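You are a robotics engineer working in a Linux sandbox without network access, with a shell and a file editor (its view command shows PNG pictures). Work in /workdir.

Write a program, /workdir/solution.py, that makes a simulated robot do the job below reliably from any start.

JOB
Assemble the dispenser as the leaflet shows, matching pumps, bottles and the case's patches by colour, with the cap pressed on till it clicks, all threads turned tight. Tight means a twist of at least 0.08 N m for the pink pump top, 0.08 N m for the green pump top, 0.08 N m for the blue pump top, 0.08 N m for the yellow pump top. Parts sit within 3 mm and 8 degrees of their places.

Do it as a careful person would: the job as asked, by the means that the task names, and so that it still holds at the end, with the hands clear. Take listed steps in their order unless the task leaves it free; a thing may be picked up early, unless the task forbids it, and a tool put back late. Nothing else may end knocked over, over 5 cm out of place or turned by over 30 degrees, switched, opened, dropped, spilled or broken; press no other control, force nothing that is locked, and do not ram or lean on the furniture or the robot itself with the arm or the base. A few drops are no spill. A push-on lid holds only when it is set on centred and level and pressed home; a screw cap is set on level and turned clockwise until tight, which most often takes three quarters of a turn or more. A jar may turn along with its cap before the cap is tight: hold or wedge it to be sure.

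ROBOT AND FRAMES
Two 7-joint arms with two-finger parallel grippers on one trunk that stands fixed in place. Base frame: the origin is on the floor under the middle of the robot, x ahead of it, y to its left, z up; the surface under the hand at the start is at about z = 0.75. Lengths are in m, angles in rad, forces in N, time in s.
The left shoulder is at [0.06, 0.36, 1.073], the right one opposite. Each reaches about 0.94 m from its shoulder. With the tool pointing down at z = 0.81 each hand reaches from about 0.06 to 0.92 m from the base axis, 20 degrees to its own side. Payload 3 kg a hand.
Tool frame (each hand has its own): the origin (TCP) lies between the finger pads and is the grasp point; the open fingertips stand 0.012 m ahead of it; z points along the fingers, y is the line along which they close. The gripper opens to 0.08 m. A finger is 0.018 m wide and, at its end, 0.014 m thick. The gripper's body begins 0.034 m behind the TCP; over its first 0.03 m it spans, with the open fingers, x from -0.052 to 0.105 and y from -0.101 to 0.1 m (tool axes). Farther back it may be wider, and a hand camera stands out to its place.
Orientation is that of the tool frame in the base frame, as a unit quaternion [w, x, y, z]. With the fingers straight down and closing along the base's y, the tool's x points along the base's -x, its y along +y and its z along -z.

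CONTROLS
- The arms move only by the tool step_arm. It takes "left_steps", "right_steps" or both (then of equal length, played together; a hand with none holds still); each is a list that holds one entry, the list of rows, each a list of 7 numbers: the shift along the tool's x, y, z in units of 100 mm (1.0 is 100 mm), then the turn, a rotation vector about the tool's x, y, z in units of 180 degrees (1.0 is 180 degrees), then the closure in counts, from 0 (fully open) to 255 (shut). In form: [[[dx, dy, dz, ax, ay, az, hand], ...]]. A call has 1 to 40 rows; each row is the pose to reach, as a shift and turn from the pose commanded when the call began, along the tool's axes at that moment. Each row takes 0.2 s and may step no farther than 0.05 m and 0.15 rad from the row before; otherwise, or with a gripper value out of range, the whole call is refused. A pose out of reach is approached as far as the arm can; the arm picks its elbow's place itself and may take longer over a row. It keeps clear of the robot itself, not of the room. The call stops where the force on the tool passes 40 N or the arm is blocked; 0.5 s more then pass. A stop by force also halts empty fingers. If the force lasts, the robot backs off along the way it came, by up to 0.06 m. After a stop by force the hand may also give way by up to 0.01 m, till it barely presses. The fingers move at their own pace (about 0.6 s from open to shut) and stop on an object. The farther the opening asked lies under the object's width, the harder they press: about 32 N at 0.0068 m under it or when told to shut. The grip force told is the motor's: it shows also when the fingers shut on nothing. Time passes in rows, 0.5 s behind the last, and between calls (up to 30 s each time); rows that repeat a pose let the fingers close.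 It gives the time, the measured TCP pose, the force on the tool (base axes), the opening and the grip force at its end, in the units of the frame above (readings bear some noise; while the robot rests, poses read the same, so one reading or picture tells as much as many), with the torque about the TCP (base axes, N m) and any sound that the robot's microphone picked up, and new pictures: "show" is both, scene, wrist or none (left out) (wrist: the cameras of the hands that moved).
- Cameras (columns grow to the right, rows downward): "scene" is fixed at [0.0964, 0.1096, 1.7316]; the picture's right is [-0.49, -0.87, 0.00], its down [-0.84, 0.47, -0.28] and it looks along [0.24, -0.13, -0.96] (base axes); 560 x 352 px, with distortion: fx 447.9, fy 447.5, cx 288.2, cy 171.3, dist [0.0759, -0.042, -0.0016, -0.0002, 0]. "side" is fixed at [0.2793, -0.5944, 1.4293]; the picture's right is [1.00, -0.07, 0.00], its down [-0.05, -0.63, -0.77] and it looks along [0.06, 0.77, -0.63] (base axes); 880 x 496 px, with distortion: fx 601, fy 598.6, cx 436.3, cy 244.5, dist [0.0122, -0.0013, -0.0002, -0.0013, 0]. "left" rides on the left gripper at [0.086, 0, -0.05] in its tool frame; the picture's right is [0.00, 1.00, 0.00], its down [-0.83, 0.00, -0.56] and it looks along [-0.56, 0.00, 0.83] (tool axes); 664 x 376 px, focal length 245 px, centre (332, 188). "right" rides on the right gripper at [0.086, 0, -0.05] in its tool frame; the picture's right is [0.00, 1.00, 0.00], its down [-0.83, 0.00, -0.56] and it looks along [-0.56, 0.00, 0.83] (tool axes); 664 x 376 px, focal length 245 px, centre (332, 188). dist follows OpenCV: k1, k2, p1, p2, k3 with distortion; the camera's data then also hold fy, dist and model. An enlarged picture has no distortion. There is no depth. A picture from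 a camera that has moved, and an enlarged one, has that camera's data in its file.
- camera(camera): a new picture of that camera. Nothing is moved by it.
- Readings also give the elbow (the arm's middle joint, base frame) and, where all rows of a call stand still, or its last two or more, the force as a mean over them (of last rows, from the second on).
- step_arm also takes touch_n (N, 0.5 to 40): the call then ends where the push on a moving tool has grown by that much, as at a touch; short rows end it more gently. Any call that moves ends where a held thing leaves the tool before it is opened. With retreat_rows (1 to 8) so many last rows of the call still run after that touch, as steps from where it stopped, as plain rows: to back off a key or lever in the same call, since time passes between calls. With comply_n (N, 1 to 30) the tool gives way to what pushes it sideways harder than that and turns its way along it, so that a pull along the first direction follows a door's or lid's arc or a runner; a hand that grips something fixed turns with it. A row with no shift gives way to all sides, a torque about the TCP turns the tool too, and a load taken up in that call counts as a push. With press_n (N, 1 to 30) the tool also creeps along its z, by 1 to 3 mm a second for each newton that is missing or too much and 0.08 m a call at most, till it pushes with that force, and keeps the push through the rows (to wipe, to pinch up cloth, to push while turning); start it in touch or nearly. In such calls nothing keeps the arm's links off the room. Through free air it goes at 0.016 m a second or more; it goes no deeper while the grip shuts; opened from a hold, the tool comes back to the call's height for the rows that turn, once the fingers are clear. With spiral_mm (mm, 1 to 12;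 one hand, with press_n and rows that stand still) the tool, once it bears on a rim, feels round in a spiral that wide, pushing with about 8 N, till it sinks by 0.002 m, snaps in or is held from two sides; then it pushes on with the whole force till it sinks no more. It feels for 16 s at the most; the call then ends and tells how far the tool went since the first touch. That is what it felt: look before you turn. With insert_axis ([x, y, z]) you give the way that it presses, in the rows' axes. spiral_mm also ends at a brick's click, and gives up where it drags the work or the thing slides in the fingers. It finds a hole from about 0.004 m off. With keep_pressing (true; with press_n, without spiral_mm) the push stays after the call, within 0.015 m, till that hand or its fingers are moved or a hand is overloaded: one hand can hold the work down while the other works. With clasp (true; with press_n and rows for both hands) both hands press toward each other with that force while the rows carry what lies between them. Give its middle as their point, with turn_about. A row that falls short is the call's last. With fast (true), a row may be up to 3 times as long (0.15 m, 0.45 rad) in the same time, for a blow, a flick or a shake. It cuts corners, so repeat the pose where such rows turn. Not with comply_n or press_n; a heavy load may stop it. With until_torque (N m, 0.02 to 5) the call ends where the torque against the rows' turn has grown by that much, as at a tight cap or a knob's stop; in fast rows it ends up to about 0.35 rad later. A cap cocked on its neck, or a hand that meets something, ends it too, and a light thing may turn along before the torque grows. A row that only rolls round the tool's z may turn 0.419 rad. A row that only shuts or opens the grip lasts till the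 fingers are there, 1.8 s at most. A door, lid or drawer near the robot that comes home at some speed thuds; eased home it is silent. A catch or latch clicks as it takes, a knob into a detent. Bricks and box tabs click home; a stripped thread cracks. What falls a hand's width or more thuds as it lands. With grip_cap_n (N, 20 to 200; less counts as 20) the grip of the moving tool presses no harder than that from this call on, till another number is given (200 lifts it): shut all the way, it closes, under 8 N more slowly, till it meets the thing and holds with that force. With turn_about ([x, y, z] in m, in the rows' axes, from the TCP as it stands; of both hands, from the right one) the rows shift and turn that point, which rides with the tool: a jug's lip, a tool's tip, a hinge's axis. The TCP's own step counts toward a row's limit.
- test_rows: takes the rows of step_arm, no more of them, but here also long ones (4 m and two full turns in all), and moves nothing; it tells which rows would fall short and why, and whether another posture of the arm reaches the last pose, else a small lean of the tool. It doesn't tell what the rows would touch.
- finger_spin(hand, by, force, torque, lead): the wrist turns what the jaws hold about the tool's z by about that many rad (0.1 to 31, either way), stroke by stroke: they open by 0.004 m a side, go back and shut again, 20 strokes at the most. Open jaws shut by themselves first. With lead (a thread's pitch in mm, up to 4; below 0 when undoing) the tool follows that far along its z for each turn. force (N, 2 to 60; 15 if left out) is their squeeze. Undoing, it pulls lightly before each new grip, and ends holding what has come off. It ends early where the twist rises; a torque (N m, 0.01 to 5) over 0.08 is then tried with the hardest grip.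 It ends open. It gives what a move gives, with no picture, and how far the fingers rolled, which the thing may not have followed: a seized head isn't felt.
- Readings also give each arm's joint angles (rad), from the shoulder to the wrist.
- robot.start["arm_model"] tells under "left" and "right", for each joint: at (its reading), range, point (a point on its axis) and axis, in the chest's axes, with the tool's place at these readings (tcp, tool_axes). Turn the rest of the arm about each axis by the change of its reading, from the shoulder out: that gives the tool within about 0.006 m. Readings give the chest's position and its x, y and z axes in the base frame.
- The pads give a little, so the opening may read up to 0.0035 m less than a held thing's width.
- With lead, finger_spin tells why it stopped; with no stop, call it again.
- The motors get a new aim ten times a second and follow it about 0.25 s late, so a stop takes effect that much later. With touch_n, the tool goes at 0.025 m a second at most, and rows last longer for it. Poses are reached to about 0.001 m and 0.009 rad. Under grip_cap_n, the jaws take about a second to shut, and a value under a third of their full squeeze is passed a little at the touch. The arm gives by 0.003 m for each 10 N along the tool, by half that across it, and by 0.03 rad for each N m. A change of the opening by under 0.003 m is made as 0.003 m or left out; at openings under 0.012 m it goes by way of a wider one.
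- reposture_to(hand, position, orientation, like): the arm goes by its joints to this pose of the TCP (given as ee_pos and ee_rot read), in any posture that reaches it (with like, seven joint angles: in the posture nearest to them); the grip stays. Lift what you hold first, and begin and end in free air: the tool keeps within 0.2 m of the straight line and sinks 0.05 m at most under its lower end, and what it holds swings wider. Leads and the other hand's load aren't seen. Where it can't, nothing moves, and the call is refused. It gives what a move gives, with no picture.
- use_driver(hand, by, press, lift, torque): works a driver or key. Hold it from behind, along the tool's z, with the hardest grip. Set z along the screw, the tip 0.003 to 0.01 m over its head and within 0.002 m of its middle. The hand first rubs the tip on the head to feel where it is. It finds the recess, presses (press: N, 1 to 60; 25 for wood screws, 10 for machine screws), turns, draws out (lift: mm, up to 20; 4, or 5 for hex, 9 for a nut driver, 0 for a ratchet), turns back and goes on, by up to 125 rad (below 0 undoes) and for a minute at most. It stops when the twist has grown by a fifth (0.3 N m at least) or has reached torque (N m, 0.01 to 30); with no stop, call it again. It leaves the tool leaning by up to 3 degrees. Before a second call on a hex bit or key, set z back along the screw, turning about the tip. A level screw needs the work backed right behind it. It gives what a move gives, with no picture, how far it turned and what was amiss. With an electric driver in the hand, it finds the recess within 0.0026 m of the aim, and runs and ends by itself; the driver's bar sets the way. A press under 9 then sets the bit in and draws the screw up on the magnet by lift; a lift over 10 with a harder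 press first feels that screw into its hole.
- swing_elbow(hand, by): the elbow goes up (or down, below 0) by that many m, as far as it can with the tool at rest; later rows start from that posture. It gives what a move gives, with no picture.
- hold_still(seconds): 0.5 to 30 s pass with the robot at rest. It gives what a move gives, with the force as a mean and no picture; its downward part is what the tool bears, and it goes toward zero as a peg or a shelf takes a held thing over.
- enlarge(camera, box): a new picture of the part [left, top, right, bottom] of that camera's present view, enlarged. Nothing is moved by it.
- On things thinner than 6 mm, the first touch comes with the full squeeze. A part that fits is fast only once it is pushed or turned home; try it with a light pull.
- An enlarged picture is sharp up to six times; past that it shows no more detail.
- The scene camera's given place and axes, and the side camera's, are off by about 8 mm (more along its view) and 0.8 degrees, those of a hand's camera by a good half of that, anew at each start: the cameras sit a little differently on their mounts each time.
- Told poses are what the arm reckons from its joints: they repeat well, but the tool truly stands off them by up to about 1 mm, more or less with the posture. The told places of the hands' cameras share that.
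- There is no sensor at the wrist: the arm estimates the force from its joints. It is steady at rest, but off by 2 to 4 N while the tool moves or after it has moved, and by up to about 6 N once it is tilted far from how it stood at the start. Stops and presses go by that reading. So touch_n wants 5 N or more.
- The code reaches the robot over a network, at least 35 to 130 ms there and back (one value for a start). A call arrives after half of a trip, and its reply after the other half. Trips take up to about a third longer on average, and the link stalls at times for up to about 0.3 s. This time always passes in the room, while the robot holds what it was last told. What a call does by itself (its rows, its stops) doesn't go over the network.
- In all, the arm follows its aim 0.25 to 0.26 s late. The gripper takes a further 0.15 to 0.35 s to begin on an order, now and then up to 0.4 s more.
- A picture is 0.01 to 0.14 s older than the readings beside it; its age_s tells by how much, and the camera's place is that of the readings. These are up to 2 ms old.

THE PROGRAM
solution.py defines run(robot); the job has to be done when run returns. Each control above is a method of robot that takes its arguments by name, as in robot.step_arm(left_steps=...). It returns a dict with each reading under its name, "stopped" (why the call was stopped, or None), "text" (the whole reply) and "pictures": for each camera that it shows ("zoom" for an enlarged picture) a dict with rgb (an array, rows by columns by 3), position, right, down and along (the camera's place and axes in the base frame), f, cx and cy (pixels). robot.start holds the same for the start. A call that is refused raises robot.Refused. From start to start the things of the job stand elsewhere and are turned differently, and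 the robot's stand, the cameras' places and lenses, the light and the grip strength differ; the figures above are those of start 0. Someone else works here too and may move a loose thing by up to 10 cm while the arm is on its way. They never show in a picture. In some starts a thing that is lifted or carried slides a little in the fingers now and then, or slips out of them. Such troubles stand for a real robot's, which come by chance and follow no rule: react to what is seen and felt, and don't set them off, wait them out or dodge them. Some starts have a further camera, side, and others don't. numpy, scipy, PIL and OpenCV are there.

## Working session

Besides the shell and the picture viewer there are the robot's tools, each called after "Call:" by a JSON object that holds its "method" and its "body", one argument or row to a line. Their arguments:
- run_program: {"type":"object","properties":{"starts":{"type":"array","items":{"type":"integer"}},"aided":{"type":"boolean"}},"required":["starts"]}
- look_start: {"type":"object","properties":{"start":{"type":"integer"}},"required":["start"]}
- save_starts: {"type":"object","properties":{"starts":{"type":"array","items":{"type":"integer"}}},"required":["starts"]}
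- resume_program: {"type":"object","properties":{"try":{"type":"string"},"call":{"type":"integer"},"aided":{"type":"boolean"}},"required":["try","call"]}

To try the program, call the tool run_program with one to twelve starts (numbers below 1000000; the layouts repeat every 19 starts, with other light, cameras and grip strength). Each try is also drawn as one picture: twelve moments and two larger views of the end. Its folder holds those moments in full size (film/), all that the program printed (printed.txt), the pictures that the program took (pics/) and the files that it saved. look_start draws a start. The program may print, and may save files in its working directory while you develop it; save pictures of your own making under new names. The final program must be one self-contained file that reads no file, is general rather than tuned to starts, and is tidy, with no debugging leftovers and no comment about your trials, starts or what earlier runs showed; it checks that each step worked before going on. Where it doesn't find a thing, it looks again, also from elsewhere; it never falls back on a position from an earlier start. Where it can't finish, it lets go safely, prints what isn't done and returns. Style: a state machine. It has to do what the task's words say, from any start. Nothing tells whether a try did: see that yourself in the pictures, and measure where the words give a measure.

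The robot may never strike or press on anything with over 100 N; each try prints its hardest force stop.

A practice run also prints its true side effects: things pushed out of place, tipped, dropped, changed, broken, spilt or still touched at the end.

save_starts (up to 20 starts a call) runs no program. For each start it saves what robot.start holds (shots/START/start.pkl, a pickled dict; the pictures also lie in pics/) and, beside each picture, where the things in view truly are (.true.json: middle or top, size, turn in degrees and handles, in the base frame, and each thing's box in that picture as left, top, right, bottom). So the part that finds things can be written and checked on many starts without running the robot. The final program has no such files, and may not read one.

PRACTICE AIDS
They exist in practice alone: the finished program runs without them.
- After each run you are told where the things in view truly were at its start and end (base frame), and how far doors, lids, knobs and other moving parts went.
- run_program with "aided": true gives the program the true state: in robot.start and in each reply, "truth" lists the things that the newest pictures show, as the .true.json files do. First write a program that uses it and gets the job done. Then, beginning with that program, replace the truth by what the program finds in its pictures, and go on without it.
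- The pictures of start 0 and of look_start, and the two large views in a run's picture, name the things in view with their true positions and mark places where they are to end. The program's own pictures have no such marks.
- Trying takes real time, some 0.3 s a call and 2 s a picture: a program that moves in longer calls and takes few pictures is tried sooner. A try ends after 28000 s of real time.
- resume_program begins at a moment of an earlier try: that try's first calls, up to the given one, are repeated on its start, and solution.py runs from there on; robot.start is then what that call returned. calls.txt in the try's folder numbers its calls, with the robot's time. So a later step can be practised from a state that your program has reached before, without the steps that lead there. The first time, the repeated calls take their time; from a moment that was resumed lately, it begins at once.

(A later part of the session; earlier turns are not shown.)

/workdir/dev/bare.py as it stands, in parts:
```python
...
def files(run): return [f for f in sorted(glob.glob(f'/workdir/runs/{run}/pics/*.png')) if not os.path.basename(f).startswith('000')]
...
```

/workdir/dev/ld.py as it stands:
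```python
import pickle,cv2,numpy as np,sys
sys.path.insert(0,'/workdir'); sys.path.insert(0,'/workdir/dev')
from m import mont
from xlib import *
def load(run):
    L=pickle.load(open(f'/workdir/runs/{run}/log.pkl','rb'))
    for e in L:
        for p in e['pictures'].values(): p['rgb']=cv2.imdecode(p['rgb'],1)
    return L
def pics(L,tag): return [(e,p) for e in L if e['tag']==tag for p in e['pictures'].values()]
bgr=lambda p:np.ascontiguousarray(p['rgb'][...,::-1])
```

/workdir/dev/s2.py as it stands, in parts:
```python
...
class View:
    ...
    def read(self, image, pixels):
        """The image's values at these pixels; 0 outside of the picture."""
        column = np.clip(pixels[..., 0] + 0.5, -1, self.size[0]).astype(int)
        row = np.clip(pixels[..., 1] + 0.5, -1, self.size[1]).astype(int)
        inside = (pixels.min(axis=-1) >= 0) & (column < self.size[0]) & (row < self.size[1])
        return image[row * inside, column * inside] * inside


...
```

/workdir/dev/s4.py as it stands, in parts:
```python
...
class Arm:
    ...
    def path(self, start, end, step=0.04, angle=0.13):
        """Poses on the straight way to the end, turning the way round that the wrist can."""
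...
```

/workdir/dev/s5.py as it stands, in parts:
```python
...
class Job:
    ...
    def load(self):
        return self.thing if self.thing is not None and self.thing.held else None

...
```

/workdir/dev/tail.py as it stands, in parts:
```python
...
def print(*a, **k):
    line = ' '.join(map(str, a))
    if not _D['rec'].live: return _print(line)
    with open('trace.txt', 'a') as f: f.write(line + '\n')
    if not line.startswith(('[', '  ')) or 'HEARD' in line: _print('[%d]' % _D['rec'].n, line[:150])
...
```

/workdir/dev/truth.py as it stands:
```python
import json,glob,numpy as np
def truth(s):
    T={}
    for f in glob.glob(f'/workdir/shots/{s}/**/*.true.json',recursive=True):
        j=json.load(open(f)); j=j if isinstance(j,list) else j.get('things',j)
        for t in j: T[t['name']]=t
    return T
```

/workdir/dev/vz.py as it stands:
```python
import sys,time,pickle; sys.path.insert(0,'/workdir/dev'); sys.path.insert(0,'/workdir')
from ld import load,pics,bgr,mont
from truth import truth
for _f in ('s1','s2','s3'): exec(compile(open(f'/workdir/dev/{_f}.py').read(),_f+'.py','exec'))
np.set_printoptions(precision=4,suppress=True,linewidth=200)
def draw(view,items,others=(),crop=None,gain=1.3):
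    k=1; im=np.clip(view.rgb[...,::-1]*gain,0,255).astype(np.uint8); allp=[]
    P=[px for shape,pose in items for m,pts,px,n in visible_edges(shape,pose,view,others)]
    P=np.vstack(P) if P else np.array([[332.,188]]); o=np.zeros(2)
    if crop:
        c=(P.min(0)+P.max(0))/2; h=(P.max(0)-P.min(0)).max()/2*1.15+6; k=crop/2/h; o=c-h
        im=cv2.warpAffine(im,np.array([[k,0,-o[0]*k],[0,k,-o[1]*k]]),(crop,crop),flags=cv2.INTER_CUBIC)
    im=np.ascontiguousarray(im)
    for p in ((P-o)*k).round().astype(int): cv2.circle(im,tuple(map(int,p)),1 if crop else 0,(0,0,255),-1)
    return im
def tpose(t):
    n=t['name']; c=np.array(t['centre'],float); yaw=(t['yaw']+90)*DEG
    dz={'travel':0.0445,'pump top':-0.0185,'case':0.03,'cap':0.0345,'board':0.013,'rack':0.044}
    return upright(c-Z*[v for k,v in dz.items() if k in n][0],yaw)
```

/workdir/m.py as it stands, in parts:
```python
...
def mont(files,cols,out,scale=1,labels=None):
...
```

View /workdir/runs/031_start310/film.png

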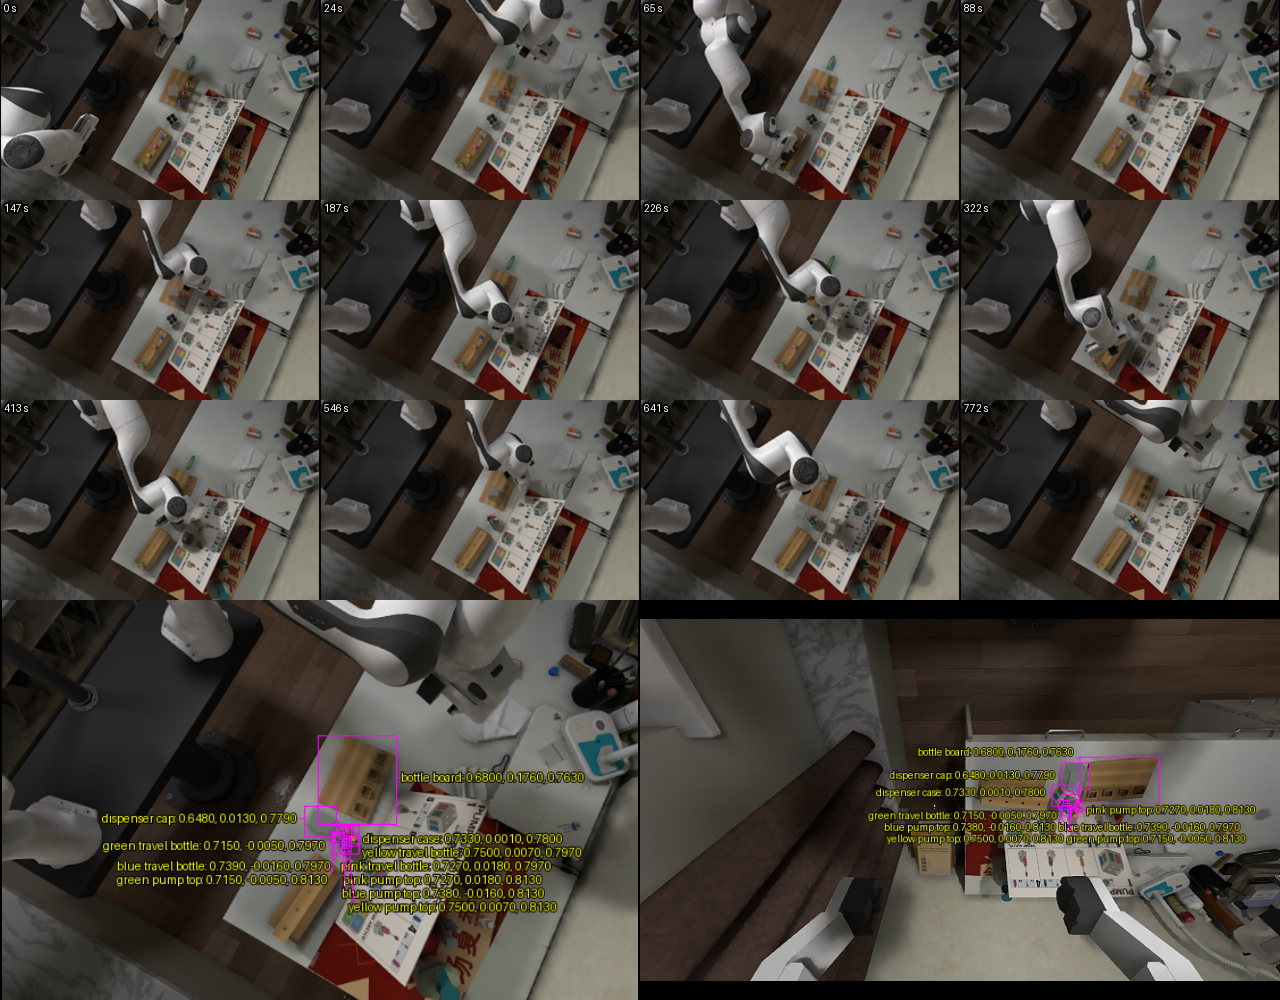

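```bash
cd /workdir; grep -n "left the tool" runs/031_start310/calls.txt | cut -c1-300; sed -n 325,350p runs/031_start310/calls.txt | cut -c1-220; cat dev/bare.py; cat dev/s3.py
```

```text
325 613.9 s camera
326 614.0 s enlarge
327 616.6 s step_arm
328 616.6 s camera
329 616.7 s enlarge
330 625.2 s step_arm
331 626.2 s step_arm
332 630.6 s step_arm
333 630.6 s camera
334 630.7 s enlarge
335 633.3 s step_arm
336 633.4 s camera
337 633.5 s enlarge
338 636.0 s step_arm
339 636.1 s camera
340 636.2 s enlarge
341 638.5 s step_arm
342 638.5 s camera
343 638.6 s enlarge
344 641.1 s step_arm
345 641.2 s camera
346 641.3 s enlarge
347 643.9 s step_arm
348 644.0 s camera
349 644.1 s enlarge
350 656.6 s step_arm
"""offline helper for runs of the final build (no log.pkl): exec(open('/workdir/dev/bare.py').read()); t,lens=first(run); v=view(run,'302',lens,opening)"""
exec(open('/workdir/dev/state.py').read())
import glob,json
def files(run): return [f for f in sorted(glob.glob(f'/workdir/runs/{run}/pics/*.png')) if not os.path.basename(f).startswith('000')]
def view(run,n,lens,w=0.034):
    f=n if '/' in n else glob.glob(f'/workdir/runs/{run}/pics/{n}_*.png')[0]
    return View(dict(json.load(open(f[:-3]+'json')),rgb=cv2.imread(f)[...,::-1].copy()),lens,w)
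def first(run,verbose=False):
    fs=files(run); n=next(i for i,f in enumerate(fs) if json.load(open(f[:-3]+'json'))['position'][2]<1.03)
    lens=Lens(); V=[view(run,f,lens,0.08) for f in fs[:n]]
    t=Table(); t.find(t.board,V[:2]); t.leaflet=Leaflet.among(calibrate(lens,V),V); t.update(V); h=t.height_error(V)
    if verbose: print(n,'views; lens',lens.error.pos/MM,turn_vector(lens.error.rot)/DEG,'height error',h/MM,'cast',lens.cast)
    lens.error=lens.error.shifted(Z@CAMERA.rot*h); t.update(V)
    return t,lens,V
def cached(run):
    f=f'/tmp/bare_{run}.pkl'; P=lambda p:None if p is None else (p.pos,p.rot)
    if not os.path.exists(f):
        t,lens,V=first(run,True)
        pickle.dump(dict(lens=(P(lens.error),lens.cast),leaflet=(P(t.leaflet.pose),t.leaflet.margin),things={x.name:P(x.pose) for x in t.all_things()}),open(f,'wb'))
    d=pickle.load(open(f,'rb')); lens=Lens(); lens.error=Pose(*d['lens'][0]); lens.cast=d['lens'][1]; lens.calibrated=True
    t=Table(); t.leaflet=Leaflet(Pose(*d['leaflet'][0]),d['leaflet'][1])
    for x in t.all_things(): x.put(d['things'][x.name] and Pose(*d['things'][x.name]))
    return t,lens


# --------------------------------------------------------------------------- the table

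class Leaflet:
    """The leaning leaflet, as an obstacle.  Its pose is that of the middle of its lower edge."""

    HALF_WIDTH, LEAN, HEIGHT, DEPTH = 0.21, 0.153, 0.265, 0.195

    def __init__(self, pose, margin):
        self.pose, self.margin = pose, margin

    @classmethod
    def among(cls, points, views):
        """Find the leaning plane on which most of these points lie, then its edges in the views."""
        points = points[(points[:, 2] > TABLE + 0.02) & (points[:, 2] < TABLE + 0.3)]
        best = (0, None, None)
        for yaw in np.arange(-30, 30, 0.5) * DEG:
            foot = points[:, :2] @ [np.cos(yaw), np.sin(yaw)] - (points[:, 2] - TABLE) * cls.LEAN / cls.HEIGHT
            on_plane = np.abs(foot - foot[::5, None]) < 2 * MM
            if on_plane.size and on_plane.sum(axis=1).max() > best[0]:
                chosen = on_plane[on_plane.sum(axis=1).argmax()]
                best = (chosen.sum(), upright(Z * TABLE, yaw) @ Pose(X * np.median(foot[chosen])), chosen)
        count, pose, chosen = best
        if count < 30:
            return None
        along = np.sort(pose.inverse().apply(points[chosen])[:, 1])
        within = np.searchsorted(along, along + 2 * cls.HALF_WIDTH)
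        first = (within - np.arange(len(along))).argmax()
        pose = pose @ Pose(Y * (along[first] + along[within[first] - 1]) / 2)
        face = np.array([(share * cls.LEAN, side * cls.HALF_WIDTH, share * cls.HEIGHT)
                         for share, side in ((0, -1), (0, 1), (1, 1), (1, -1))])
        sheet = Shape([Solid(None, face + X * MM, face + X * 2 * MM)],
                      [Mark("plain", face, unit(np.array([-cls.HEIGHT, 0, cls.LEAN])))])
        guesses = [pose @ Pose(Y * aside) for aside in np.arange(-40, 41, 10) * MM]
        found, quality = max((fit(sheet, guess, views, (2, 5, 0, 0, 0, 0.3), axes=pose.rot) for guess in guesses),
                             key=lambda result: result[1])
        return cls(found, 0.01) if quality > 0.45 else cls(pose, 0.03)

    def height(self, points):
        """Its height over the table above these points."""
        back, along = np.moveaxis(self.pose.inverse().apply(points)[..., :2], -1, 0)
        covered = (np.abs(along) < self.HALF_WIDTH + self.margin) & (back > 0) & (back < self.DEPTH)
        return covered * (np.minimum(back / self.LEAN, 1) * self.HEIGHT + 2 * MM)


class Table:
    """What is known about the things on the table, and the ways to find them in pictures."""

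    def __init__(self):
        self.leaflet = None
        self.bare = None
        self.board = Thing("board", board_shape(), 0.4)
        self.rack = Thing("rack", rack_shape(), 0.45)
        self.case = Thing("case", case_shape(), 0.42)
        self.cap = Thing("cap", cap_shape(), 0.57)
        self.bottles = {colour: Thing(colour + " bottle", bottle_shape(colour), colour=colour) for colour in COLOURS}
        self.pumps = {colour: Thing(colour + " pump", pump_shape(colour), colour=colour) for colour in COLOURS}
        self.tight = set()

    def all_things(self):
        return [self.board, self.rack, self.case, *self.bottles.values(), *self.pumps.values(), self.cap]

    def things(self, *but):
        """The things on the table whose poses are known."""
        return [thing for thing in self.all_things()
                if thing.pose is not None and not thing.held and thing not in but]

    def opaque(self, *but):
        return self.things(self.cap, *but)

    def is_pump(self, thing):
        return thing in self.pumps.values()

    def is_dispenser(self, thing):
        """Is it a bottle with its pump screwed tight?"""
        return thing.colour in self.tight

    def home(self, thing):
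        """What the thing goes into, and its place there."""
        if thing is self.cap:
            return self.case, Z * CAP_SEAT
        if self.is_pump(thing):
            return self.bottles[thing.colour], Z * PUMP_LOOSE
        return self.case, np.array([*np.multiply(CELLS[thing.colour], CELL_OFFSET), CASE_FLOOR])

    def at_home(self, thing):
        host, place = self.home(thing)
        known = self.things()
        near = 7 * MM if self.is_pump(thing) else CELL_OFFSET       # the case slides a little as it takes a bottle
        return (thing in known and host in known and thing.stands
                and np.linalg.norm(host.pose.apply(place) - thing.pose.pos) < near)

    def note_arrivals(self):
        """A pump on its bottle is one thing with it from now on, and a dispenser goes along with the case."""
        for colour, bottle in self.bottles.items():
            pump = self.pumps.get(colour)
            if pump is not None and self.at_home(pump):
                nozzle = pump.pose.yaw - THREAD_TURN - bottle.pose.yaw      # where it will point once it is tight
                bottle.put(spun(bottle.pose, nozzle - wrap(nozzle, 90 * DEG)))
                bottle.shape = dispenser_shape(colour, PUMP_LOOSE)
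                del self.pumps[colour]
            elif self.is_dispenser(bottle) and self.at_home(bottle):
                bottle.put(Pose(self.home(bottle)[1]), self.case)

    def in_socket(self, thing):
        if thing not in self.things() or not thing.stands:
            return False
        gaps = self.board.pose.apply(SOCKETS) - thing.pose.pos
        return np.linalg.norm(gaps[:, :2], axis=1).min() < 12 * MM and abs(gaps[0, 2]) < 6 * MM

    def strays(self):
        """Bottles that go into sockets ahead of their turn: those that could be knocked over,
        and those that lie where the dispensers in the case would bar the hand."""
        return [bottle for bottle in self.bottles.values()
                if bottle.pose is not None and not self.is_dispenser(bottle) and not self.in_socket(bottle)
                and (bottle.stands or np.linalg.norm(bottle.middle - (self.case.pose or Pose()).pos) < 0.14)]

    @property
    def middle(self):
        """The middle of the work."""
        return self.board.pose.pos - Y * 0.08

    def allowed(self, points):
        """Where a thing of the job may be: near the board, and not just a picture on the leaflet."""
        if self.board.pose is None:
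            return np.linalg.norm(points - [0.5, 0, TABLE], axis=1) < 0.65
        near = np.linalg.norm(points - self.middle, axis=1) < 0.5
        if self.leaflet is None:
            return near
        sheet = self.leaflet.height(points)
        return near & (sheet < np.maximum(0.02, points[:, 2] - TABLE - 0.012))

    def tops_under(self, point):
        """The heights of the table and of the wooden parts that are under this point, or nearly."""
        tops = [TABLE]
        for host in {self.board, self.rack}.intersection(self.things()):
            local = host.pose.inverse().apply(point)
            for points in (solid.points for solid in host.shape.solids if solid.material == "wood"):
                if np.linalg.norm((local - np.clip(local, points.min(axis=0), points.max(axis=0)))[:2]) < 8 * MM:
                    tops.append(TABLE + points[:, 2].max())
        return np.array(tops)

    def rested(self, thing, pose):
        """The pose as it must be if the thing stands or lies flat on a known top; otherwise None."""
        if pose.tilt < 7 * DEG:
            rot = turn(Z * pose.yaw)
        elif abs(pose.tilt - 90 * DEG) < 5 * DEG and not self.is_pump(thing):
            rot = lying(heading(pose.axis))
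        else:
            return None
        level = Pose(pose.apply(thing.shape.middle) - rot @ thing.shape.middle, rot)
        foot = level.pos[2] if pose.tilt < 7 * DEG else level.apply(thing.shape.points)[:, 2].min()
        rise = min(self.tops_under(level.apply(thing.shape.middle)) - foot, key=abs)
        return level.shifted(Z * rise) if abs(rise) < 4.5 * MM else None

    def measure(self, thing, guess, views, shift=3, others=()):
        """Fit a thing near a guess that may be off by that many mm.

        Returns its pose and the share of its edges that were found."""
        def fitted(start, *spread):
            return fit(thing.shape, start, views, spread, self.opaque(thing) + list(others),
                       start.apply(thing.shape.middle))

        yaw = 0 if self.is_pump(thing) else shift * MM / np.abs(thing.shape.points[:, :2]).max() / DEG
        tries = []
        if guess.tilt > 25 * DEG:
            yaw = 2 * shift
            pose, quality = fitted(guess, shift, shift, 2, 4, 4, yaw)
            tries.append((levelled(pose, DEG if self.is_pump(thing) else 90 * DEG), quality))
        elif thing not in (self.board, self.rack, self.case):
            tries.append(fitted(guess, shift, shift, 1.5, 3, 3, yaw))
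        rested = self.rested(thing, tries[0][0] if tries else guess)
        if rested is not None:
            pose, quality = fitted(rested, shift, shift, 0, 0, 0, yaw)
            tries.append((pose, quality + 0.08))
        return max(tries, key=lambda result: result[1], default=(guess, 0.0))

    def confirm(self, thing, views, shift=3, others=()):
        """Is the thing still about where it was?  If so, note its pose as it is now seen."""
        pose, quality = self.measure(thing, thing.pose, views, shift, others)
        if quality >= thing.least_quality:
            thing.put(pose)
        return quality >= thing.least_quality

    def in_sight(self, thing, view, others):
        edges = visible_edges(thing.shape, thing.pose, view, self.opaque(thing) + list(others))
        return sum(len(points) for _, points, _, _ in edges) >= 25

    def height_error(self, views):
        """How much higher than they are the standing things appear in these views."""
        rises = [fit(thing.shape, thing.pose, views, (3, 3, 3, 0, 0, 0), self.opaque(thing))[0].pos - thing.pose.pos
                 for thing in self.opaque() if thing.pose.tilt < 0.01 * DEG]
        return np.mean(rises, axis=0)[2] if len(rises) > 3 else 0.0

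    def find(self, thing, views):
        """Search the views for a thing, and note its pose, or None."""
        thing.put(None)
        best, shift = 0, 8 if thing in (self.board, self.rack) else 4
        for score, guess in self.candidates(thing, views):
            pose, quality = self.measure(thing, guess, views, shift)
            if thing is not self.board:
                quality -= max(0, np.linalg.norm(pose.pos - self.middle) - 0.4) + 0.05 * (pose.tilt > 25 * DEG)
            if score > 0.4 and quality >= thing.least_quality and score + quality > best:
                best = score + quality
                thing.put(pose)

    def update(self, views):
        """Bring all that lies free on the table up to date."""
        free = [thing for thing in self.all_things() if thing.host is None]
        lost = [thing for thing in free if thing.pose is None or not self.confirm(thing, views)]
        for thing in lost:
            thing.put(None)
        for thing in lost:
            if thing is self.board or self.board.pose is not None:
                self.find(thing, views)
        if self.board.pose is not None:
            self.note_arrivals()
            self.bare = BareTable(self, views)

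    def candidates(self, thing, views):
        """Likely poses of a thing, with their scores."""
        ways = np.arange(0, 360, 15) * DEG
        floors = [TABLE, TABLE + BOARD_TOP]

        def found(floors, turns, count=3, **options):
            explained = [] if thing is self.board else self.opaque(self.board, self.rack)
            explained += [self.board] * (thing is self.rack)
            return search(thing.shape, floors, np.array(turns), views, self.allowed, explained, count, **options)

        if thing in (self.board, self.rack):
            return found([TABLE], [turn(Z * yaw) for yaw in np.arange(-80, 81, 10) * DEG], 4, effort=4)
        if thing is self.case:
            turns = [turn(Z * way) for way in ways]
            return found([TABLE], turns) + found([TABLE + BOARD_TOP], turns, 1)
        host, place = self.home(thing)
        at_home = [(0.5, host.pose @ Pose(place))] if thing.handled and host.pose is not None else []
        if thing is self.cap:
            return at_home + self.cap_candidates(views)
        if self.is_pump(thing):
            rot = (self.rack.pose or Pose()).rot
            likely = [(score, Pose(pose.pos, rot)) for score, pose in found([TABLE + RACK_TOP - PUMP_TUBE], [rot], 2)]
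        else:
            likely = found(floors, [np.eye(3)], 2)
            likely += [(score, spun(pose, yaw * DEG)) for score, pose in likely[:1] for yaw in (30, 60)]
        likely += found(floors, [lying(way) for way in ways])
        if thing.handled or max([score for score, _ in likely], default=0) < 0.7:
            slants = [turn(Z * way) @ turn(Y * tilt * DEG) for way in ways for tilt in range(15, 175, 12)]
            tops = TABLE + np.array([0, 0, BOARD_TOP, SOCKET_TOP, CASE_RIM - 0.015, CASE_RIM, RACK_TOP])
            leaning = found(tops, slants, leaning=True, effort=4)
            for score, pose in leaning[:1]:         # the spots tell little of which end is which, and of its roll
                ends = (pose, pose.turned(pose.rot[:, 1] * np.pi, pose.apply(thing.shape.middle)))
                leaning += [(score, spun(end, roll * DEG)) for end in ends for roll in (0, 30, 60)][1:]
            likely += leaning
        return at_home + likely

    def cap_candidates(self, views):
        """The cap has no colour of its own, so its outline is tried all over the table."""
        board = self.board
        local = block(range(-220, 160, 5), range(-400, 300, 5), [0])
        local = local[self.allowed(board.pose.apply(local) + X * 0.038)]
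        for thing in self.opaque(board):
            own = (thing.pose.inverse() @ board.pose).apply(local)
            nearest = np.clip(own, thing.shape.points.min(axis=0), thing.shape.points.max(axis=0))
            local = local[np.linalg.norm(own - nearest, axis=1) > 0.02]
        half = board.shape.points.max(axis=0)
        outward = (local - np.clip(local, -half, half)) @ board.pose.rot.T
        gap = np.linalg.norm(outward, axis=1, keepdims=True)
        slope = (gap < 0.04) * BOARD_TOP / (gap + 0.035)        # it leans where it overhangs the board
        places = np.tile(board.pose.apply(local) + Z * slope * 0.035, (9, 1))
        rotations = np.vstack([turn(np.cross(Z, unit(outward)) * slope) @ turn(Z * yaw)
                               for yaw in np.arange(0, 90, 10) * DEG])
        wide = [view for view in views if view.focal < 1.5 * FOCAL]
        scores = outline_scores(self.cap.shape, places, rotations, wide, self.opaque(board))
        return [(scores[i], Pose(places[i], rotations[i]))
                for i in distinct(scores, places, rotations[:, :, 2], 0.015, 10)]


class BareTable:
    """A map, in 1 mm cells, of where the pictures show nothing but the table's top."""

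    SIZE, COARSE = np.array([800, 1200]), 4

    def __init__(self, table, views):
        self.middle, self.corner = table.middle, table.middle[:2] - [0.35, 0.62]
        cells = np.indices(self.SIZE // self.COARSE).transpose(1, 2, 0) * self.COARSE + self.COARSE / 2
        self.points = np.dstack([self.corner + cells * MM, np.full(cells.shape[:2], TABLE)])
        solids = [piece for thing in table.things() for piece in thing.pieces]
        votes = seen = 0
        for view in views:
            plain = cv2.GaussianBlur(view.plain, (0, 0), 1.0)
            light = plain[..., 0]
            rough = np.hypot(cv2.Sobel(light, -1, 1, 0), cv2.Sobel(light, -1, 0, 1)) / 8
            even = (cv2.dilate(rough, np.ones((3, 3))) < 0.025) & (np.hypot(plain[..., 1], plain[..., 2]) < 0.12)
            even &= light > np.percentile(light, 80) - 0.9
            pixels = view.project(self.points)
            in_sight = view.read(view.without(view.open, solids), pixels)
            votes, seen = votes + in_sight * view.read(even, pixels), seen + in_sight
        bare = (votes > 0.6 * seen).astype(np.uint8)
        self.mask = np.kron(bare, np.ones((self.COARSE, self.COARSE), np.uint8))
        for thing in table.things(table.board, table.rack):     # what they hide or shade is bare, too
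            cv2.fillConvexPoly(self.mask, self.outline(thing.points), 1)
            cv2.polylines(self.mask, [self.outline(thing.points)], True, 1, 70)

    def cells(self, points):
        return np.clip(((points[..., :2] - self.corner) / MM).astype(int), 0, self.SIZE - 1)

    def outline(self, points):
        return cv2.convexHull(self.cells(points)[:, ::-1].astype(np.int32))


class Relief:
    """The height of everything on the table, for keeping the hand and its load clear."""

    MARGINS = np.array([1.5, 3, 6, 12]) * MM
    UNKNOWN = 0.03                  # the height taken for whatever else lies on the table

    def __init__(self, table, without=None):
        self.bare = table.bare
        heights = np.where(self.bare.mask, 0, self.UNKNOWN).astype(np.float32)
        pieces = [piece for thing in table.things(without) for piece in thing.pieces]
        for points in sorted(pieces, key=lambda points: points[:, 2].max()):
            cv2.fillConvexPoly(heights, self.bare.outline(points), float(points[:, 2].max() - TABLE))
        if table.leaflet is not None:
            sheet = np.kron(table.leaflet.height(self.bare.points), np.ones((self.bare.COARSE,) * 2))
            heights = np.maximum(heights, sheet.astype(np.float32))
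        self.heights, self.grown, grown_by = heights, [], 0
        for margin in self.MARGINS:
            more = int(margin / MM) - grown_by
            heights = cv2.dilate(heights, cv2.getStructuringElement(cv2.MORPH_ELLIPSE, (2 * more + 1,) * 2))
            self.grown.append(heights + TABLE + margin)
            grown_by += more

    def lift(self, points, level=-1):
        """How far these points must rise to be clear by that level's margin."""
        row, column = self.bare.cells(points).T
        return (self.grown[level][row, column] - points[:, 2]).max()

    def blocked(self, points):
        """The share of these points that lie inside of something."""
        row, column = self.bare.cells(points).T
        return np.mean(self.heights[row, column] + TABLE > points[:, 2])

    def level(self, points):
        """How many of the margins these points keep."""
        row, column = self.bare.cells(points).T
        return sum((grown[row, column] <= points[:, 2]).all() for grown in self.grown)

    def free_spots(self, radius, near, count):
        """Places on the bare table with that much room round them, the nearest first."""
        room = cv2.distanceTransform((self.heights == 0).astype(np.uint8), cv2.DIST_L2, 5)[::30, ::30]
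        spots = np.argwhere(room * MM > radius) * 30 * MM + self.bare.corner
        spots = np.c_[spots, np.full(len(spots), TABLE)]
        spots = spots[np.linalg.norm(spots - self.bare.middle, axis=1) < 0.42]
        return spots[np.argsort(np.linalg.norm(spots - near, axis=1))[:count]]
```

```bash
cd /workdir; sed -n 1,363p dev/s1.py | grep -n "cap_shape" ; awk '/^def cap_shape/,/^def [a-bd-z]/' dev/s1.py; awk '/^def lying/,/^def [a-km-z]/' dev/s1.py | head -20;  awk '/^def levelled/,/^$/' dev/s1.py; awk '/^class Shape/,/^def /' dev/s1.py; awk '/^class Thing/,0' dev/s1.py; awk '/^def outline_scores/,/^def [a-np-z]/' dev/s2.py; awk '/^def distinct/,/^$/' dev/s2.py
```

```text
264:def cap_shape():
def cap_shape():
    return Shape([Solid("plain", square(28.9, 0, 4.5), square(28.9, 69, 4.5))],
                 [Mark("plain", square(28.9, 69, 4.5))])


def board_shape():
def lying(direction):
    """The orientation of a thing that lies flat with its top toward that heading."""
    return turn(Z * direction) @ turn(Y * 90 * DEG)


def levelled(pose, step):
    """The same lying pose, rolled about its long axis by whole steps till its x points down."""
    return spun(pose, step * round(heading(-pose.rot[2]) / step))


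def pointing_down(yaw=0.0, pitch=0.0):
def levelled(pose, step):
    """The same lying pose, rolled about its long axis by whole steps till its x points down."""
    return spun(pose, step * round(heading(-pose.rot[2]) / step))

class Shape:
    """Solids and marks to fit, and spots (material, weight, points, normal) to search by."""

    def __init__(self, solids, marks=(), spots=()):
        self.solids, self.marks, self.spots = list(solids), list(marks), list(spots)
        self.points = np.vstack([solid.points for solid in self.solids])
        self.middle = (self.points.min(axis=0) + self.points.max(axis=0)) / 2
        self.radius = np.linalg.norm(self.points - self.middle, axis=1).max()

    def resting(self, spot, rot):
        """The pose in which it is turned so, with its middle over the spot and its lowest point level with it."""
        return Pose(spot - rot @ self.middle * [1, 1, 0] - Z * (self.points @ rot[2]).min(), rot)


PUMP_LOOSE = 82 * MM            # collar's lower edge over the bottle's foot, just set on
PUMP_TIGHT = 78 * MM            # the same, screwed home
PUMP_TUBE = 70 * MM             # from the collar's lower edge to the tube's end
THREAD_PITCH = 2.5 * MM
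THREAD_TURN = 538 * DEG         # from setting on to tight
CASE_RIM = 60 * MM
CASE_FLOOR = 2 * MM
CELL_OFFSET = 12.7 * MM
CELLS = {"yellow": (1, 1), "blue": (1, -1), "pink": (-1, 1), "green": (-1, -1)}
CAP_SEAT = 50 * MM              # cap's lower edge over the case's foot when it is home
BOARD_TOP = 12 * MM
SOCKET_TOP = 26 * MM
SOCKETS = [np.array([40, y, 12]) * MM for y in (-81, -27, 27, 81)]
RACK_TOP = 88 * MM


def bottle_body(colour, *shoulder):
class Thing:
    """A thing on the table.  Its pose is None while it is not known."""

    def __init__(self, name, shape, least_quality=0.5, colour=None):
        self.name, self.shape, self.least_quality, self.colour = name, shape, least_quality, colour
        self.host, self.place, self.handled = None, None, False

    @property
    def held(self):
        return self.host is not None and not isinstance(self.host, Thing)

    def put(self, place, host=None):
        """Note its place: in the base frame, or in a host (a thing or a hand) that it goes along with."""
        self.host, self.place = host, place

    @property
    def pose(self):
        if self.host is None:
            return self.place
        return None if self.host.pose is None else self.host.pose @ self.place

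    @property
    def middle(self):
        return self.pose.apply(self.shape.middle)

    @property
    def points(self):
        return self.pose.apply(self.shape.points)

    @property
    def pieces(self):
        return [self.pose.apply(solid.points) for solid in self.shape.solids]

    def parts(self, material, eye):
        """Its pieces of that material, and its marks of it that face the eye."""
        pose = self.pose
        marks = [mark for mark in self.shape.marks if (pose.inverse().apply(eye) - mark.points[0]) @ mark.normal > 0]
        return [pose.apply(part.points) for part in self.shape.solids + marks if part.material == material]

    @property
    def stands(self):
        return self.pose.tilt < 25 * DEG
def outline_scores(shape, places, rotations, views, explained):
    """How well a box's edges match edges in the pictures at each of these poses."""
    half, height = shape.points[:, 0].max(), shape.points[:, 2].max()
    one_side = [([half, along * half, z], Y) for along, z in
                ((-0.6, height), (0, height), (0.6, height), (-0.4, 0), (0.4, 0))]
    one_side += [([0.96 * half, 0.96 * half, share * height], Z) for share in (0.3, 0.7)]
    points, tangents = np.vstack([np.array(one_side) @ turn(Z * k * 90 * DEG) for k in range(4)]).swapaxes(0, 1)
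    solids = [piece for thing in explained for piece in thing.pieces]
    gained, possible = np.zeros((2, len(places)))
    for view in views:
        plain = cv2.GaussianBlur(view.plain, (0, 0), 0.8)
        right, down = (cv2.Sobel(plain, -1, *order) / 2 for order in ((1, 0), (0, 1)))
        slopes = [np.linalg.norm(right * np.sin(a) - down * np.cos(a), axis=2) for a in np.arange(8) * np.pi / 8]
        slack = np.ones([2 * int(3 * MM * view.focal / (view.told.pos[2] - TABLE)) + 1] * 2)
        edges = [ramp(cv2.GaussianBlur(slopes[k] - 1.5 * slopes[k - 4], (0, 0), 1.2), 0, 0.05) for k in range(8)]
        edges = np.array([cv2.dilate(view.without(edge, solids), slack) for edge in edges])
        for chunk in chunks(len(places)):
            world = places[chunk, None] + points @ rotations[chunk].swapaxes(1, 2)
            pixels = view.project(world)
            along = view.project(world + tangents * MM @ rotations[chunk].swapaxes(1, 2)) - pixels
            kind = np.rint(np.arctan2(along[..., 1], along[..., 0]) * 8 / np.pi).astype(int) % 8
            column, row = np.moveaxis(np.clip(pixels + 0.5, 0, view.size - 1).astype(int), 2, 0)
            seen = view.read(view.open, pixels)
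            gained[chunk] += (edges[kind, row, column] * seen).sum(axis=1)
            possible[chunk] += seen.sum(axis=1)
    return gained / np.maximum(possible, 0.5 * possible.max() + 1e-9)


def along_loop(points, eye, spacing):
def distinct(scores, middles, axes, distance, count):
    """The numbers of the best scores, leaving out those that are much the same as a better one."""
    best = []
    for index in np.argsort(-scores)[:3000]:
        near = np.linalg.norm(middles[best] - middles[index], axis=1) < distance
        if not (near & (axes[best] @ axes[index] > 0.5)).any():
            best.append(index)
        if len(best) == count:
            break
    return best
```

```bash
cd /workdir; sed -n '/^Grasp\|^class Grasp/,$p' dev/s4.py
```

```text
Grasp = namedtuple("Grasp", "cost tool width opening")      # tool: its pose in the thing's frame


def grasp_at(height, yaw, pitch, width, opening, cost=0.0, aside=0.0):
    """A grasp on the thing's axis, or that far aside of it toward the camera; in mm and degrees."""
    place = Z * height - turn(Z * yaw * DEG) @ X * aside
    return Grasp(cost + abs(pitch) / 30, Pose(place * MM, pointing_down(yaw * DEG, pitch * DEG)),
                 width * MM, opening * MM)


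def release_opening(grasp):
    """The least opening for letting go.  A nozzle that points at a finger needs more, or it is hooked."""
    nozzle = grasp.width < 20 * MM and abs(grasp.tool.rot[0, 1]) > 0.8
    return min(round(grasp.width + (15 if nozzle else 8) * MM, 3), Arm.OPEN)


def finger_reach(pitch):
    """How far the fingertips' corners reach under the grasp point, in mm."""
    return 11 * np.cos(pitch * DEG) + 9 * np.sin(abs(pitch) * DEG)


def collar_grasps(collar_height):
    """Grasps on the collar of an upright pump whose lower edge is at that height."""
    askew = {15: 0.6, 30: 0.3, 60: 0.3, 75: 0.6} if collar_height else {}      # a bottle's side would glare
    return [grasp_at(collar_height / MM + 3.2 + finger_reach(pitch), yaw, pitch, 19, 36,
                     abs(aside) / 10 + askew.get(yaw % 90, 0) + max(0, pitch - 20) / 15, aside)
            for yaw in range(0, 360, 15) for pitch in (0, 15, 30, 45, 52, -15, -30, -38, -45)
            for aside in ((0, 5, -5) if collar_height and abs(pitch) < 20 else (0,))]


def body_grasps(pitches):
    return [grasp_at(68, yaw, pitch, 22.6, opening, cost) for yaw in range(0, 360, 90)
            for pitch in pitches for opening, cost in ((40, 0), (31, 0.3))]


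def neck_grasps():
    return [grasp_at(92.5, yaw, 0, 14.4, 28, 1.0) for yaw in range(0, 360, 15)]


def screwing_grasp(yaw):
    return grasp_at(PUMP_LOOSE / MM + 14, yaw, 0, 19, 34)


def cap_grasps():
    return [grasp_at(54, yaw, pitch, 57.8, opening, cost + abs(pitch) / 8) for yaw in range(0, 360, 90)
            for pitch in (0, 12, -12) for opening, cost in ((80, 0), (70, 0.5))]


def raising_grasps(height, width, opening):
    """Slanting grasps on a lying thing, with which the hand can also hold it upright."""
    return [grasp_at(height, 0, -pitch, width, opening, aside=max(0, finger_reach(90 - pitch) + 3.5 - width / 2))
            for pitch in (40, 45, 49, 53)]


def shifting_grasps(heights, width, opening):
    """Grasps from above on a lying or leaning thing, with which it can be laid down flat."""
    grasps = []
    for height, side, slant, higher in itertools.product(heights, (1, -1), range(-44, 45, 11), (0, 2.5)):
        aside = side * (max(0, finger_reach(slant) + 3.5 - width / 2) + higher)
        grasp = grasp_at(height, 90 - 90 * side, side * (slant - 90), width, opening, aside=aside)
        grasps.append(grasp._replace(cost=3 + abs(slant) / 12 + higher))
    return grasps


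def rolled(grasps):
    """These grasps on a round thing, also from a little to either side."""
    return [grasp._replace(cost=grasp.cost + abs(roll) / 10, tool=upright((0, 0, 0), roll * DEG) @ grasp.tool)
            for grasp in grasps for roll in (0, 10, -10, 20, -20)]


def dragging_grasps(heights, thickness):
    """Shut fingertips, or their lower edge, set on top of a lying thing."""
    grasps = []
    for height, yaw, pitch in itertools.product(heights, range(0, 360, 15), (0, 10, -10, 20, -20, 30, 38, 45)):
        rot = lying(0).T @ pointing_down(yaw * DEG, pitch * DEG)
        tip = np.array([-9 * np.sign(pitch), 0, 11.5])
        grasps.append(Grasp(abs(pitch) / 15, Pose(([-thickness / 2, 0, height] - rot @ tip) * MM, rot), 0.0, 0.0))
    return grasps


class Goal:
    """A place for a thing, in a host's frame or, with no host, in the base frame.

    looks: the heights above the place at which the hand stops to look and correct.
    slack: how far short of the place the thing may stop and still count as in."""

    def __init__(self, place, host=None, looks=(20 * MM,), slack=25 * MM, cost=0.0):
        self.place, self.host, self.looks, self.slack, self.cost = place, host, looks, slack, cost

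    @property
    def pose(self):
        if self.host is None:
            return self.place
        pose = self.host.pose @ self.place
        return upright(pose.pos, pose.yaw)

    @property
    def mouth(self):
        """Points round the part of the host that takes the thing."""
        points = self.host.points
        return points[np.linalg.norm((points - self.pose.pos)[:, :2], axis=1) < 0.075]


def socket_goal(board, place, cost=0.0):
    return Goal(place, board, (42 * MM,), 6 * MM, cost)


def cheapest(choices, count):
    return sorted((choice for choice in choices if choice[0] < np.inf), key=lambda choice: choice[0])[:count]


def worst_cost(choices, count):
    """What a further choice has to beat to get among the cheapest that many."""
    return choices[-1][0] if len(choices) == count else np.inf


class Planner:
    """Chooses a grasp and a goal for a thing, such that the hand is clear and the arm at ease."""

    FINGER_COSTS = (np.inf, 1.5, 0.5, 0.1, 0)       # by the number of margins kept
    HAND_COSTS = (np.inf, np.inf, 2.5, 0.7, 0)

    def __init__(self, table, thing):
        self.thing, self.relief = thing, Relief(table, without=thing)

    def cost(self, arm, tool, opening):
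        cost = self.FINGER_COSTS[self.relief.level(tool.apply(finger_points(opening)))]
        if cost < np.inf:
            cost += arm.strain(tool)
        if cost < np.inf:
            cost += self.HAND_COSTS[self.relief.level(arm.bulk(tool))]
        return cost

    def least_cost(self, arm, grasps, pose):
        """The cost of the best of these grasps on the thing at that pose."""
        least = np.inf
        for grasp in grasps:
            if grasp.cost < least:
                least = min(least, grasp.cost + self.cost(arm, pose @ grasp.tool, grasp.opening))
        return least

    def goal_cost(self, arm, grasp, goal):
        tool = goal.pose @ grasp.tool
        cost = goal.cost + self.cost(arm, tool, release_opening(grasp))
        if cost < np.inf and goal.host is not None:
            eye, mouth = tool.apply(CAMERA.pos) + Z * goal.looks[-1], goal.pose.pos + Z * goal.looks[-1]
            cost += 1.0 * (self.relief.lift(eye + (mouth - eye) * np.linspace(0, 0.8, 15)[:, None], 0) > 0)
        return cost

    def choices(self, arm, grasps, goals):
        """The ten best (cost, grasp, goal), the best first, with several grasps among them."""
        picks = [(grasp.cost + (0 if self.thing.held else self.cost(arm, self.thing.pose @ grasp.tool, grasp.opening)),
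                  grasp) for grasp in grasps]
        picks = cheapest(picks, len(picks))
        goals = [goal for goal in goals if goal.cost < np.inf]
        best = []
        for cost, grasp in picks:
            if not goals or cost + min(goal.cost for goal in goals) >= worst_cost(best, 10):
                break
            bounds = [cost + goal.cost + arm.strain(goal.pose @ grasp.tool) for goal in goals]
            own, most = [], max(2, 10 // len(picks))
            for bound, goal in sorted(zip(bounds, goals), key=lambda pair: pair[0]):
                if bound >= min(worst_cost(own, most), worst_cost(best, 10)):
                    break
                own = cheapest(own + [(cost + self.goal_cost(arm, grasp, goal), grasp, goal)], most)
            best = cheapest(best + own, 10)
        return best
```

```bash
cd /workdir; ls runs/031_start310/pics | awk 'NR>0' | tail -90 | tr '\n' ' '; cat m.py; cat dev/state.py; grep -n "def draw" -A14 dev/vz.py
```

```text
377_zoom.json 377_zoom.png 380_left.json 380_left.png 381_zoom.json 381_zoom.png 383_left.json 383_left.png 384_zoom.json 384_zoom.png 388_left.json 388_left.png 389_zoom.json 389_zoom.png 391_left.json 391_left.png 392_zoom.json 392_zoom.png 394_left.json 394_left.png 395_zoom.json 395_zoom.png 397_left.json 397_left.png 398_zoom.json 398_zoom.png 400_left.json 400_left.png 401_zoom.json 401_zoom.png 406_left.json 406_left.png 407_zoom.json 407_zoom.png 409_left.json 409_left.png 410_zoom.json 410_zoom.png 412_left.json 412_left.png 413_zoom.json 413_zoom.png 415_left.json 415_left.png 416_zoom.json 416_zoom.png 418_left.json 418_left.png 419_zoom.json 419_zoom.png 423_left.json 423_left.png 424_zoom.json 424_zoom.png 427_left.json 427_left.png 428_zoom.json 428_zoom.png 430_left.json 430_left.png 431_zoom.json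 431_zoom.png 433_left.json 433_left.png 434_zoom.json 434_zoom.png 436_left.json 436_left.png 437_zoom.json 437_zoom.png 441_left.json 441_left.png 442_zoom.json 442_zoom.png 444_left.json 444_left.png 445_zoom.json 445_zoom.png 447_left.json 447_left.png 448_zoom.json 448_zoom.png 450_left.json 450_left.png 451_zoom.json 451_zoom.png 453_left.json 453_left.png 454_zoom.json 454_zoom.png import cv2,numpy as np,sys
def mont(files,cols,out,scale=1,labels=None):
    ims=[cv2.imread(f) if isinstance(f,str) else f for f in files]
    ims=[cv2.resize(i,None,fx=scale,fy=scale,interpolation=cv2.INTER_CUBIC if scale>1 else cv2.INTER_AREA) for i in ims]
    h=max(i.shape[0] for i in ims);w=max(i.shape[1] for i in ims)
    rows=(len(ims)+cols-1)//cols
    M=np.zeros((rows*h,cols*w,3),np.uint8)
    for k,i in enumerate(ims):
        r,c=divmod(k,cols);M[r*h:r*h+i.shape[0],c*w:c*w+i.shape[1]]=i
        cv2.putText(M,str(labels[k] if labels else k),(c*w+3,r*h+16),0,0.55,(0,255,255),2)
    cv2.imwrite(out,M)
"""exec(open('/workdir/dev/state.py').read()); table,views,truth=state(run,until): table as after the survey ending before `until`, with current code"""
import os,sys,pickle,time
sys.path.insert(0,'/workdir'); sys.path.insert(0,'/workdir/dev')
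for _f in ('s1','s2','s3','s4','s5'): exec(compile(open(f'/workdir/dev/{_f}.py').read(),_f+'.py','exec'))
import replay as _R
from m import mont
np.set_printoptions(precision=4,suppress=True,linewidth=200)
def surveys(run):
    L=_R.entries(run); pics=_R.pictures(run,L); out=[]; last=-99
    for i in sorted(pics):
        if L[i][0]=='camera' and i+1 in pics and L[i+1][0]=='enlarge' and L[i+1][1]['box']==[166,94,498,282]:
            if i-last>4: out.append([])
            out[-1]+=[i,i+1]; last=i
    return L,pics,[s for s in out if len(s)>5]
def state(run,until,update=True):
    L,pics,S=surveys(run); lens=Lens()
    def views(calls):
        out=[]
        for i in calls:
            w=next(L[j][2]['left_grip_width'] for j in range(i,-1,-1) if 'left_grip_width' in L[j][2])
            out.append(View(dict(list(L[i][2]['pictures'].values())[0],rgb=cv2.imread(pics[i])[...,::-1].copy()),lens,w))
        return out
    f=f'/tmp/state_{run}.pkl'; P=lambda p:None if p is None else (p.pos,p.rot)
    if not os.path.exists(f):
        V0=views([i for i in sorted(pics) if i<=S[0][-1]]); t=Table(); t.find(t.board,V0[:2]); t.leaflet=Leaflet.among(calibrate(lens,V0),V0); t.update(V0)
        lens.error=lens.error.shifted(Z@CAMERA.rot*t.height_error(V0)); t.update(V0)
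        pickle.dump(dict(lens=(P(lens.error),lens.cast),leaflet=(P(t.leaflet.pose),t.leaflet.margin),things={x.name:P(x.pose) for x in t.all_things()}),open(f,'wb'))
    d=pickle.load(open(f,'rb')); lens.error=Pose(*d['lens'][0]); lens.cast=d['lens'][1]; lens.calibrated=True
    calls=[s for s in S if s[-1]<=until][-1]; truth={}
    for n,k,e in L[:calls[-1]+1]:
        if not isinstance(e,str):
            for x in e.get('truth') or []: truth[x['name']]=x
    t=Table(); t.leaflet=Leaflet(Pose(*d['leaflet'][0]),d['leaflet'][1]); first={x['name']:x for x in L[0][2].get('truth') or []}
    for x in t.all_things():
        x.put(d['things'][x.name] and Pose(*d['things'][x.name])); k=key(x.name)
        x.handled=bool(k in truth and k in first and np.linalg.norm(np.subtract(truth[k]["centre"],first[k]["centre"]))>0.01)
    for c in COLOURS:
        b,p=truth[key(c+' bottle')],truth[key(c+' pump')]
        if np.linalg.norm(np.subtract(b['centre'],p['centre']))<0.02:
            del t.pumps[c]; t.tight.add(c); t.bottles[c].shape=dispenser_shape(c,PUMP_TIGHT)
            if abs(b['centre'][2]-0.797)<0.002 and np.linalg.norm(np.subtract(b['centre'],truth['dispenser case']['centre'])[:2])<0.02: t.bottles[c].put(Pose(t.home(t.bottles[c])[1]),t.case)
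    V=views(calls)
    if update: t.update(V)
    return t,V,truth
def key(n): return {'board': 'bottle board', 'rack': 'pump rack', 'case': 'dispenser case', 'cap': 'dispenser cap'}.get(n) or n.replace('bottle', 'travel bottle').replace('pump', 'pump top')
class Fake:
    class Refused(Exception): pass
    start={}
def decide(table):
    job=Job(Fake()); job.table=table; Arm.reaches=lambda *a:True; Arm.wound_up=False; t0=time.time()
    try: st=job.decide()
    except Setback as e: print('   SETBACK',e,'%.1fs'%(time.time()-t0)); return job
    a=job.arm
    if st==job.change_arms: print('  ',job.step,'change arms'); return job
    p,q=job.grasp_pose(0),job.tool_at(0)
    print('  ',job.step,job.action.__name__,'grasp',(job.grasp.tool.pos/MM).round(0),'yaw %.0f lean %.0f'%(a.yaw(p)/DEG,180-p.tilt/DEG),'-> yaw %.0f lean %.0f'%(a.yaw(q)/DEG,180-q.tilt/DEG),job.goal.host.name if job.goal.host else (job.goal.pose.pos,round(job.goal.pose.tilt/DEG)),job.grasp.width,'%.1fs'%(time.time()-t0))
    return job
def relief_picture(table,thing):
    r=Relief(table); h=np.clip(r.heights/0.13*255,0,255).astype(np.uint8); im=cv2.applyColorMap(h,cv2.COLORMAP_JET)
    if thing.pose is not None:
        for p in thing.pieces: cv2.polylines(im,[r.bare.outline(p)],True,(255,255,255),1)
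    return im[::-1,::-1][150:700,250:950].copy()
def draw(view,items,others=(),crop=380,gain=1.3): return _R.draw(globals(),view,items,others,crop,gain)
6:def draw(view,items,others=(),crop=None,gain=1.3):
7-    k=1; im=np.clip(view.rgb[...,::-1]*gain,0,255).astype(np.uint8); allp=[]
8-    P=[px for shape,pose in items for m,pts,px,n in visible_edges(shape,pose,view,others)]
9-    P=np.vstack(P) if P else np.array([[332.,188]]); o=np.zeros(2)
10-    if crop:
11-        c=(P.min(0)+P.max(0))/2; h=(P.max(0)-P.min(0)).max()/2*1.15+6; k=crop/2/h; o=c-h
12-        im=cv2.warpAffine(im,np.array([[k,0,-o[0]*k],[0,k,-o[1]*k]]),(crop,crop),flags=cv2.INTER_CUBIC)
13-    im=np.ascontiguousarray(im)
14-    for p in ((P-o)*k).round().astype(int): cv2.circle(im,tuple(map(int,p)),1 if crop else 0,(0,0,255),-1)
15-    return im
16-def tpose(t):
17-    n=t['name']; c=np.array(t['centre'],float); yaw=(t['yaw']+90)*DEG
18-    dz={'travel':0.0445,'pump top':-0.0185,'case':0.03,'cap':0.0345,'board':0.013,'rack':0.044}
19-    return upright(c-Z*[v for k,v in dz.items() if k in n][0],yaw)
```

```bash
cd /workdir; export OMP_NUM_THREADS=1 OPENBLAS_NUM_THREADS=1; python3 - <<'E'
exec(open('/workdir/dev/bare.py').read())
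run='031_start310'
fs=files(run)
for f in fs:
    n=int(os.path.basename(f)[:3])
    if 325<n<385: print(n,os.path.basename(f)[4:8],np.round(json.load(open(f[:-3]+'json'))['position'],3),end='; ')
sel=[f for f in fs if 352<=int(os.path.basename(f)[:3])<=384 and 'zoom' in f]
print([os.path.basename(f) for f in sel])
mont([np.clip(cv2.imread(f)*1.5,0,255).astype(np.uint8) for f in sel[:6]],2,'/tmp/a.png',labels=[os.path.basename(f) for f in sel])
E
```

```text
331 zoom [0.793 0.02  0.965]; 337 zoom [0.579 0.102 0.937]; 339 zoom [0.579 0.103 0.896]; 344 zoom [0.579 0.103 0.886]; 349 left [0.633 0.242 1.141]; 350 zoom [0.633 0.242 1.141]; 353 left [0.571 0.059 1.123]; 354 zoom [0.571 0.059 1.123]; 356 left [0.394 0.099 1.092]; 357 zoom [0.394 0.099 1.092]; 359 left [0.656 0.18  1.136]; 360 zoom [0.656 0.18  1.137]; 362 left [0.761 0.386 1.115]; 363 zoom [0.76  0.386 1.115]; 367 left [0.557 0.149 1.129]; 368 zoom [0.557 0.149 1.129]; 370 left [ 0.565 -0.096  1.109]; 371 zoom [ 0.565 -0.096  1.109]; 373 left [ 0.275 -0.108  1.075]; 374 zoom [ 0.275 -0.108  1.075]; 376 left [ 0.524 -0.179  1.123]; 377 zoom [ 0.523 -0.179  1.123]; 380 left [0.556 0.146 1.124]; 381 zoom [0.556 0.146 1.124]; 383 left [0.656 0.419 1.101]; 384 zoom [0.656 0.419 1.101]; ['354_zoom.png', '357_zoom.png', '360_zoom.png', '363_zoom.png', '368_zoom.png', '371_zoom.png', '374_zoom.png', '377_zoom.png', '381_zoom.png', '384_zoom.png']
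```

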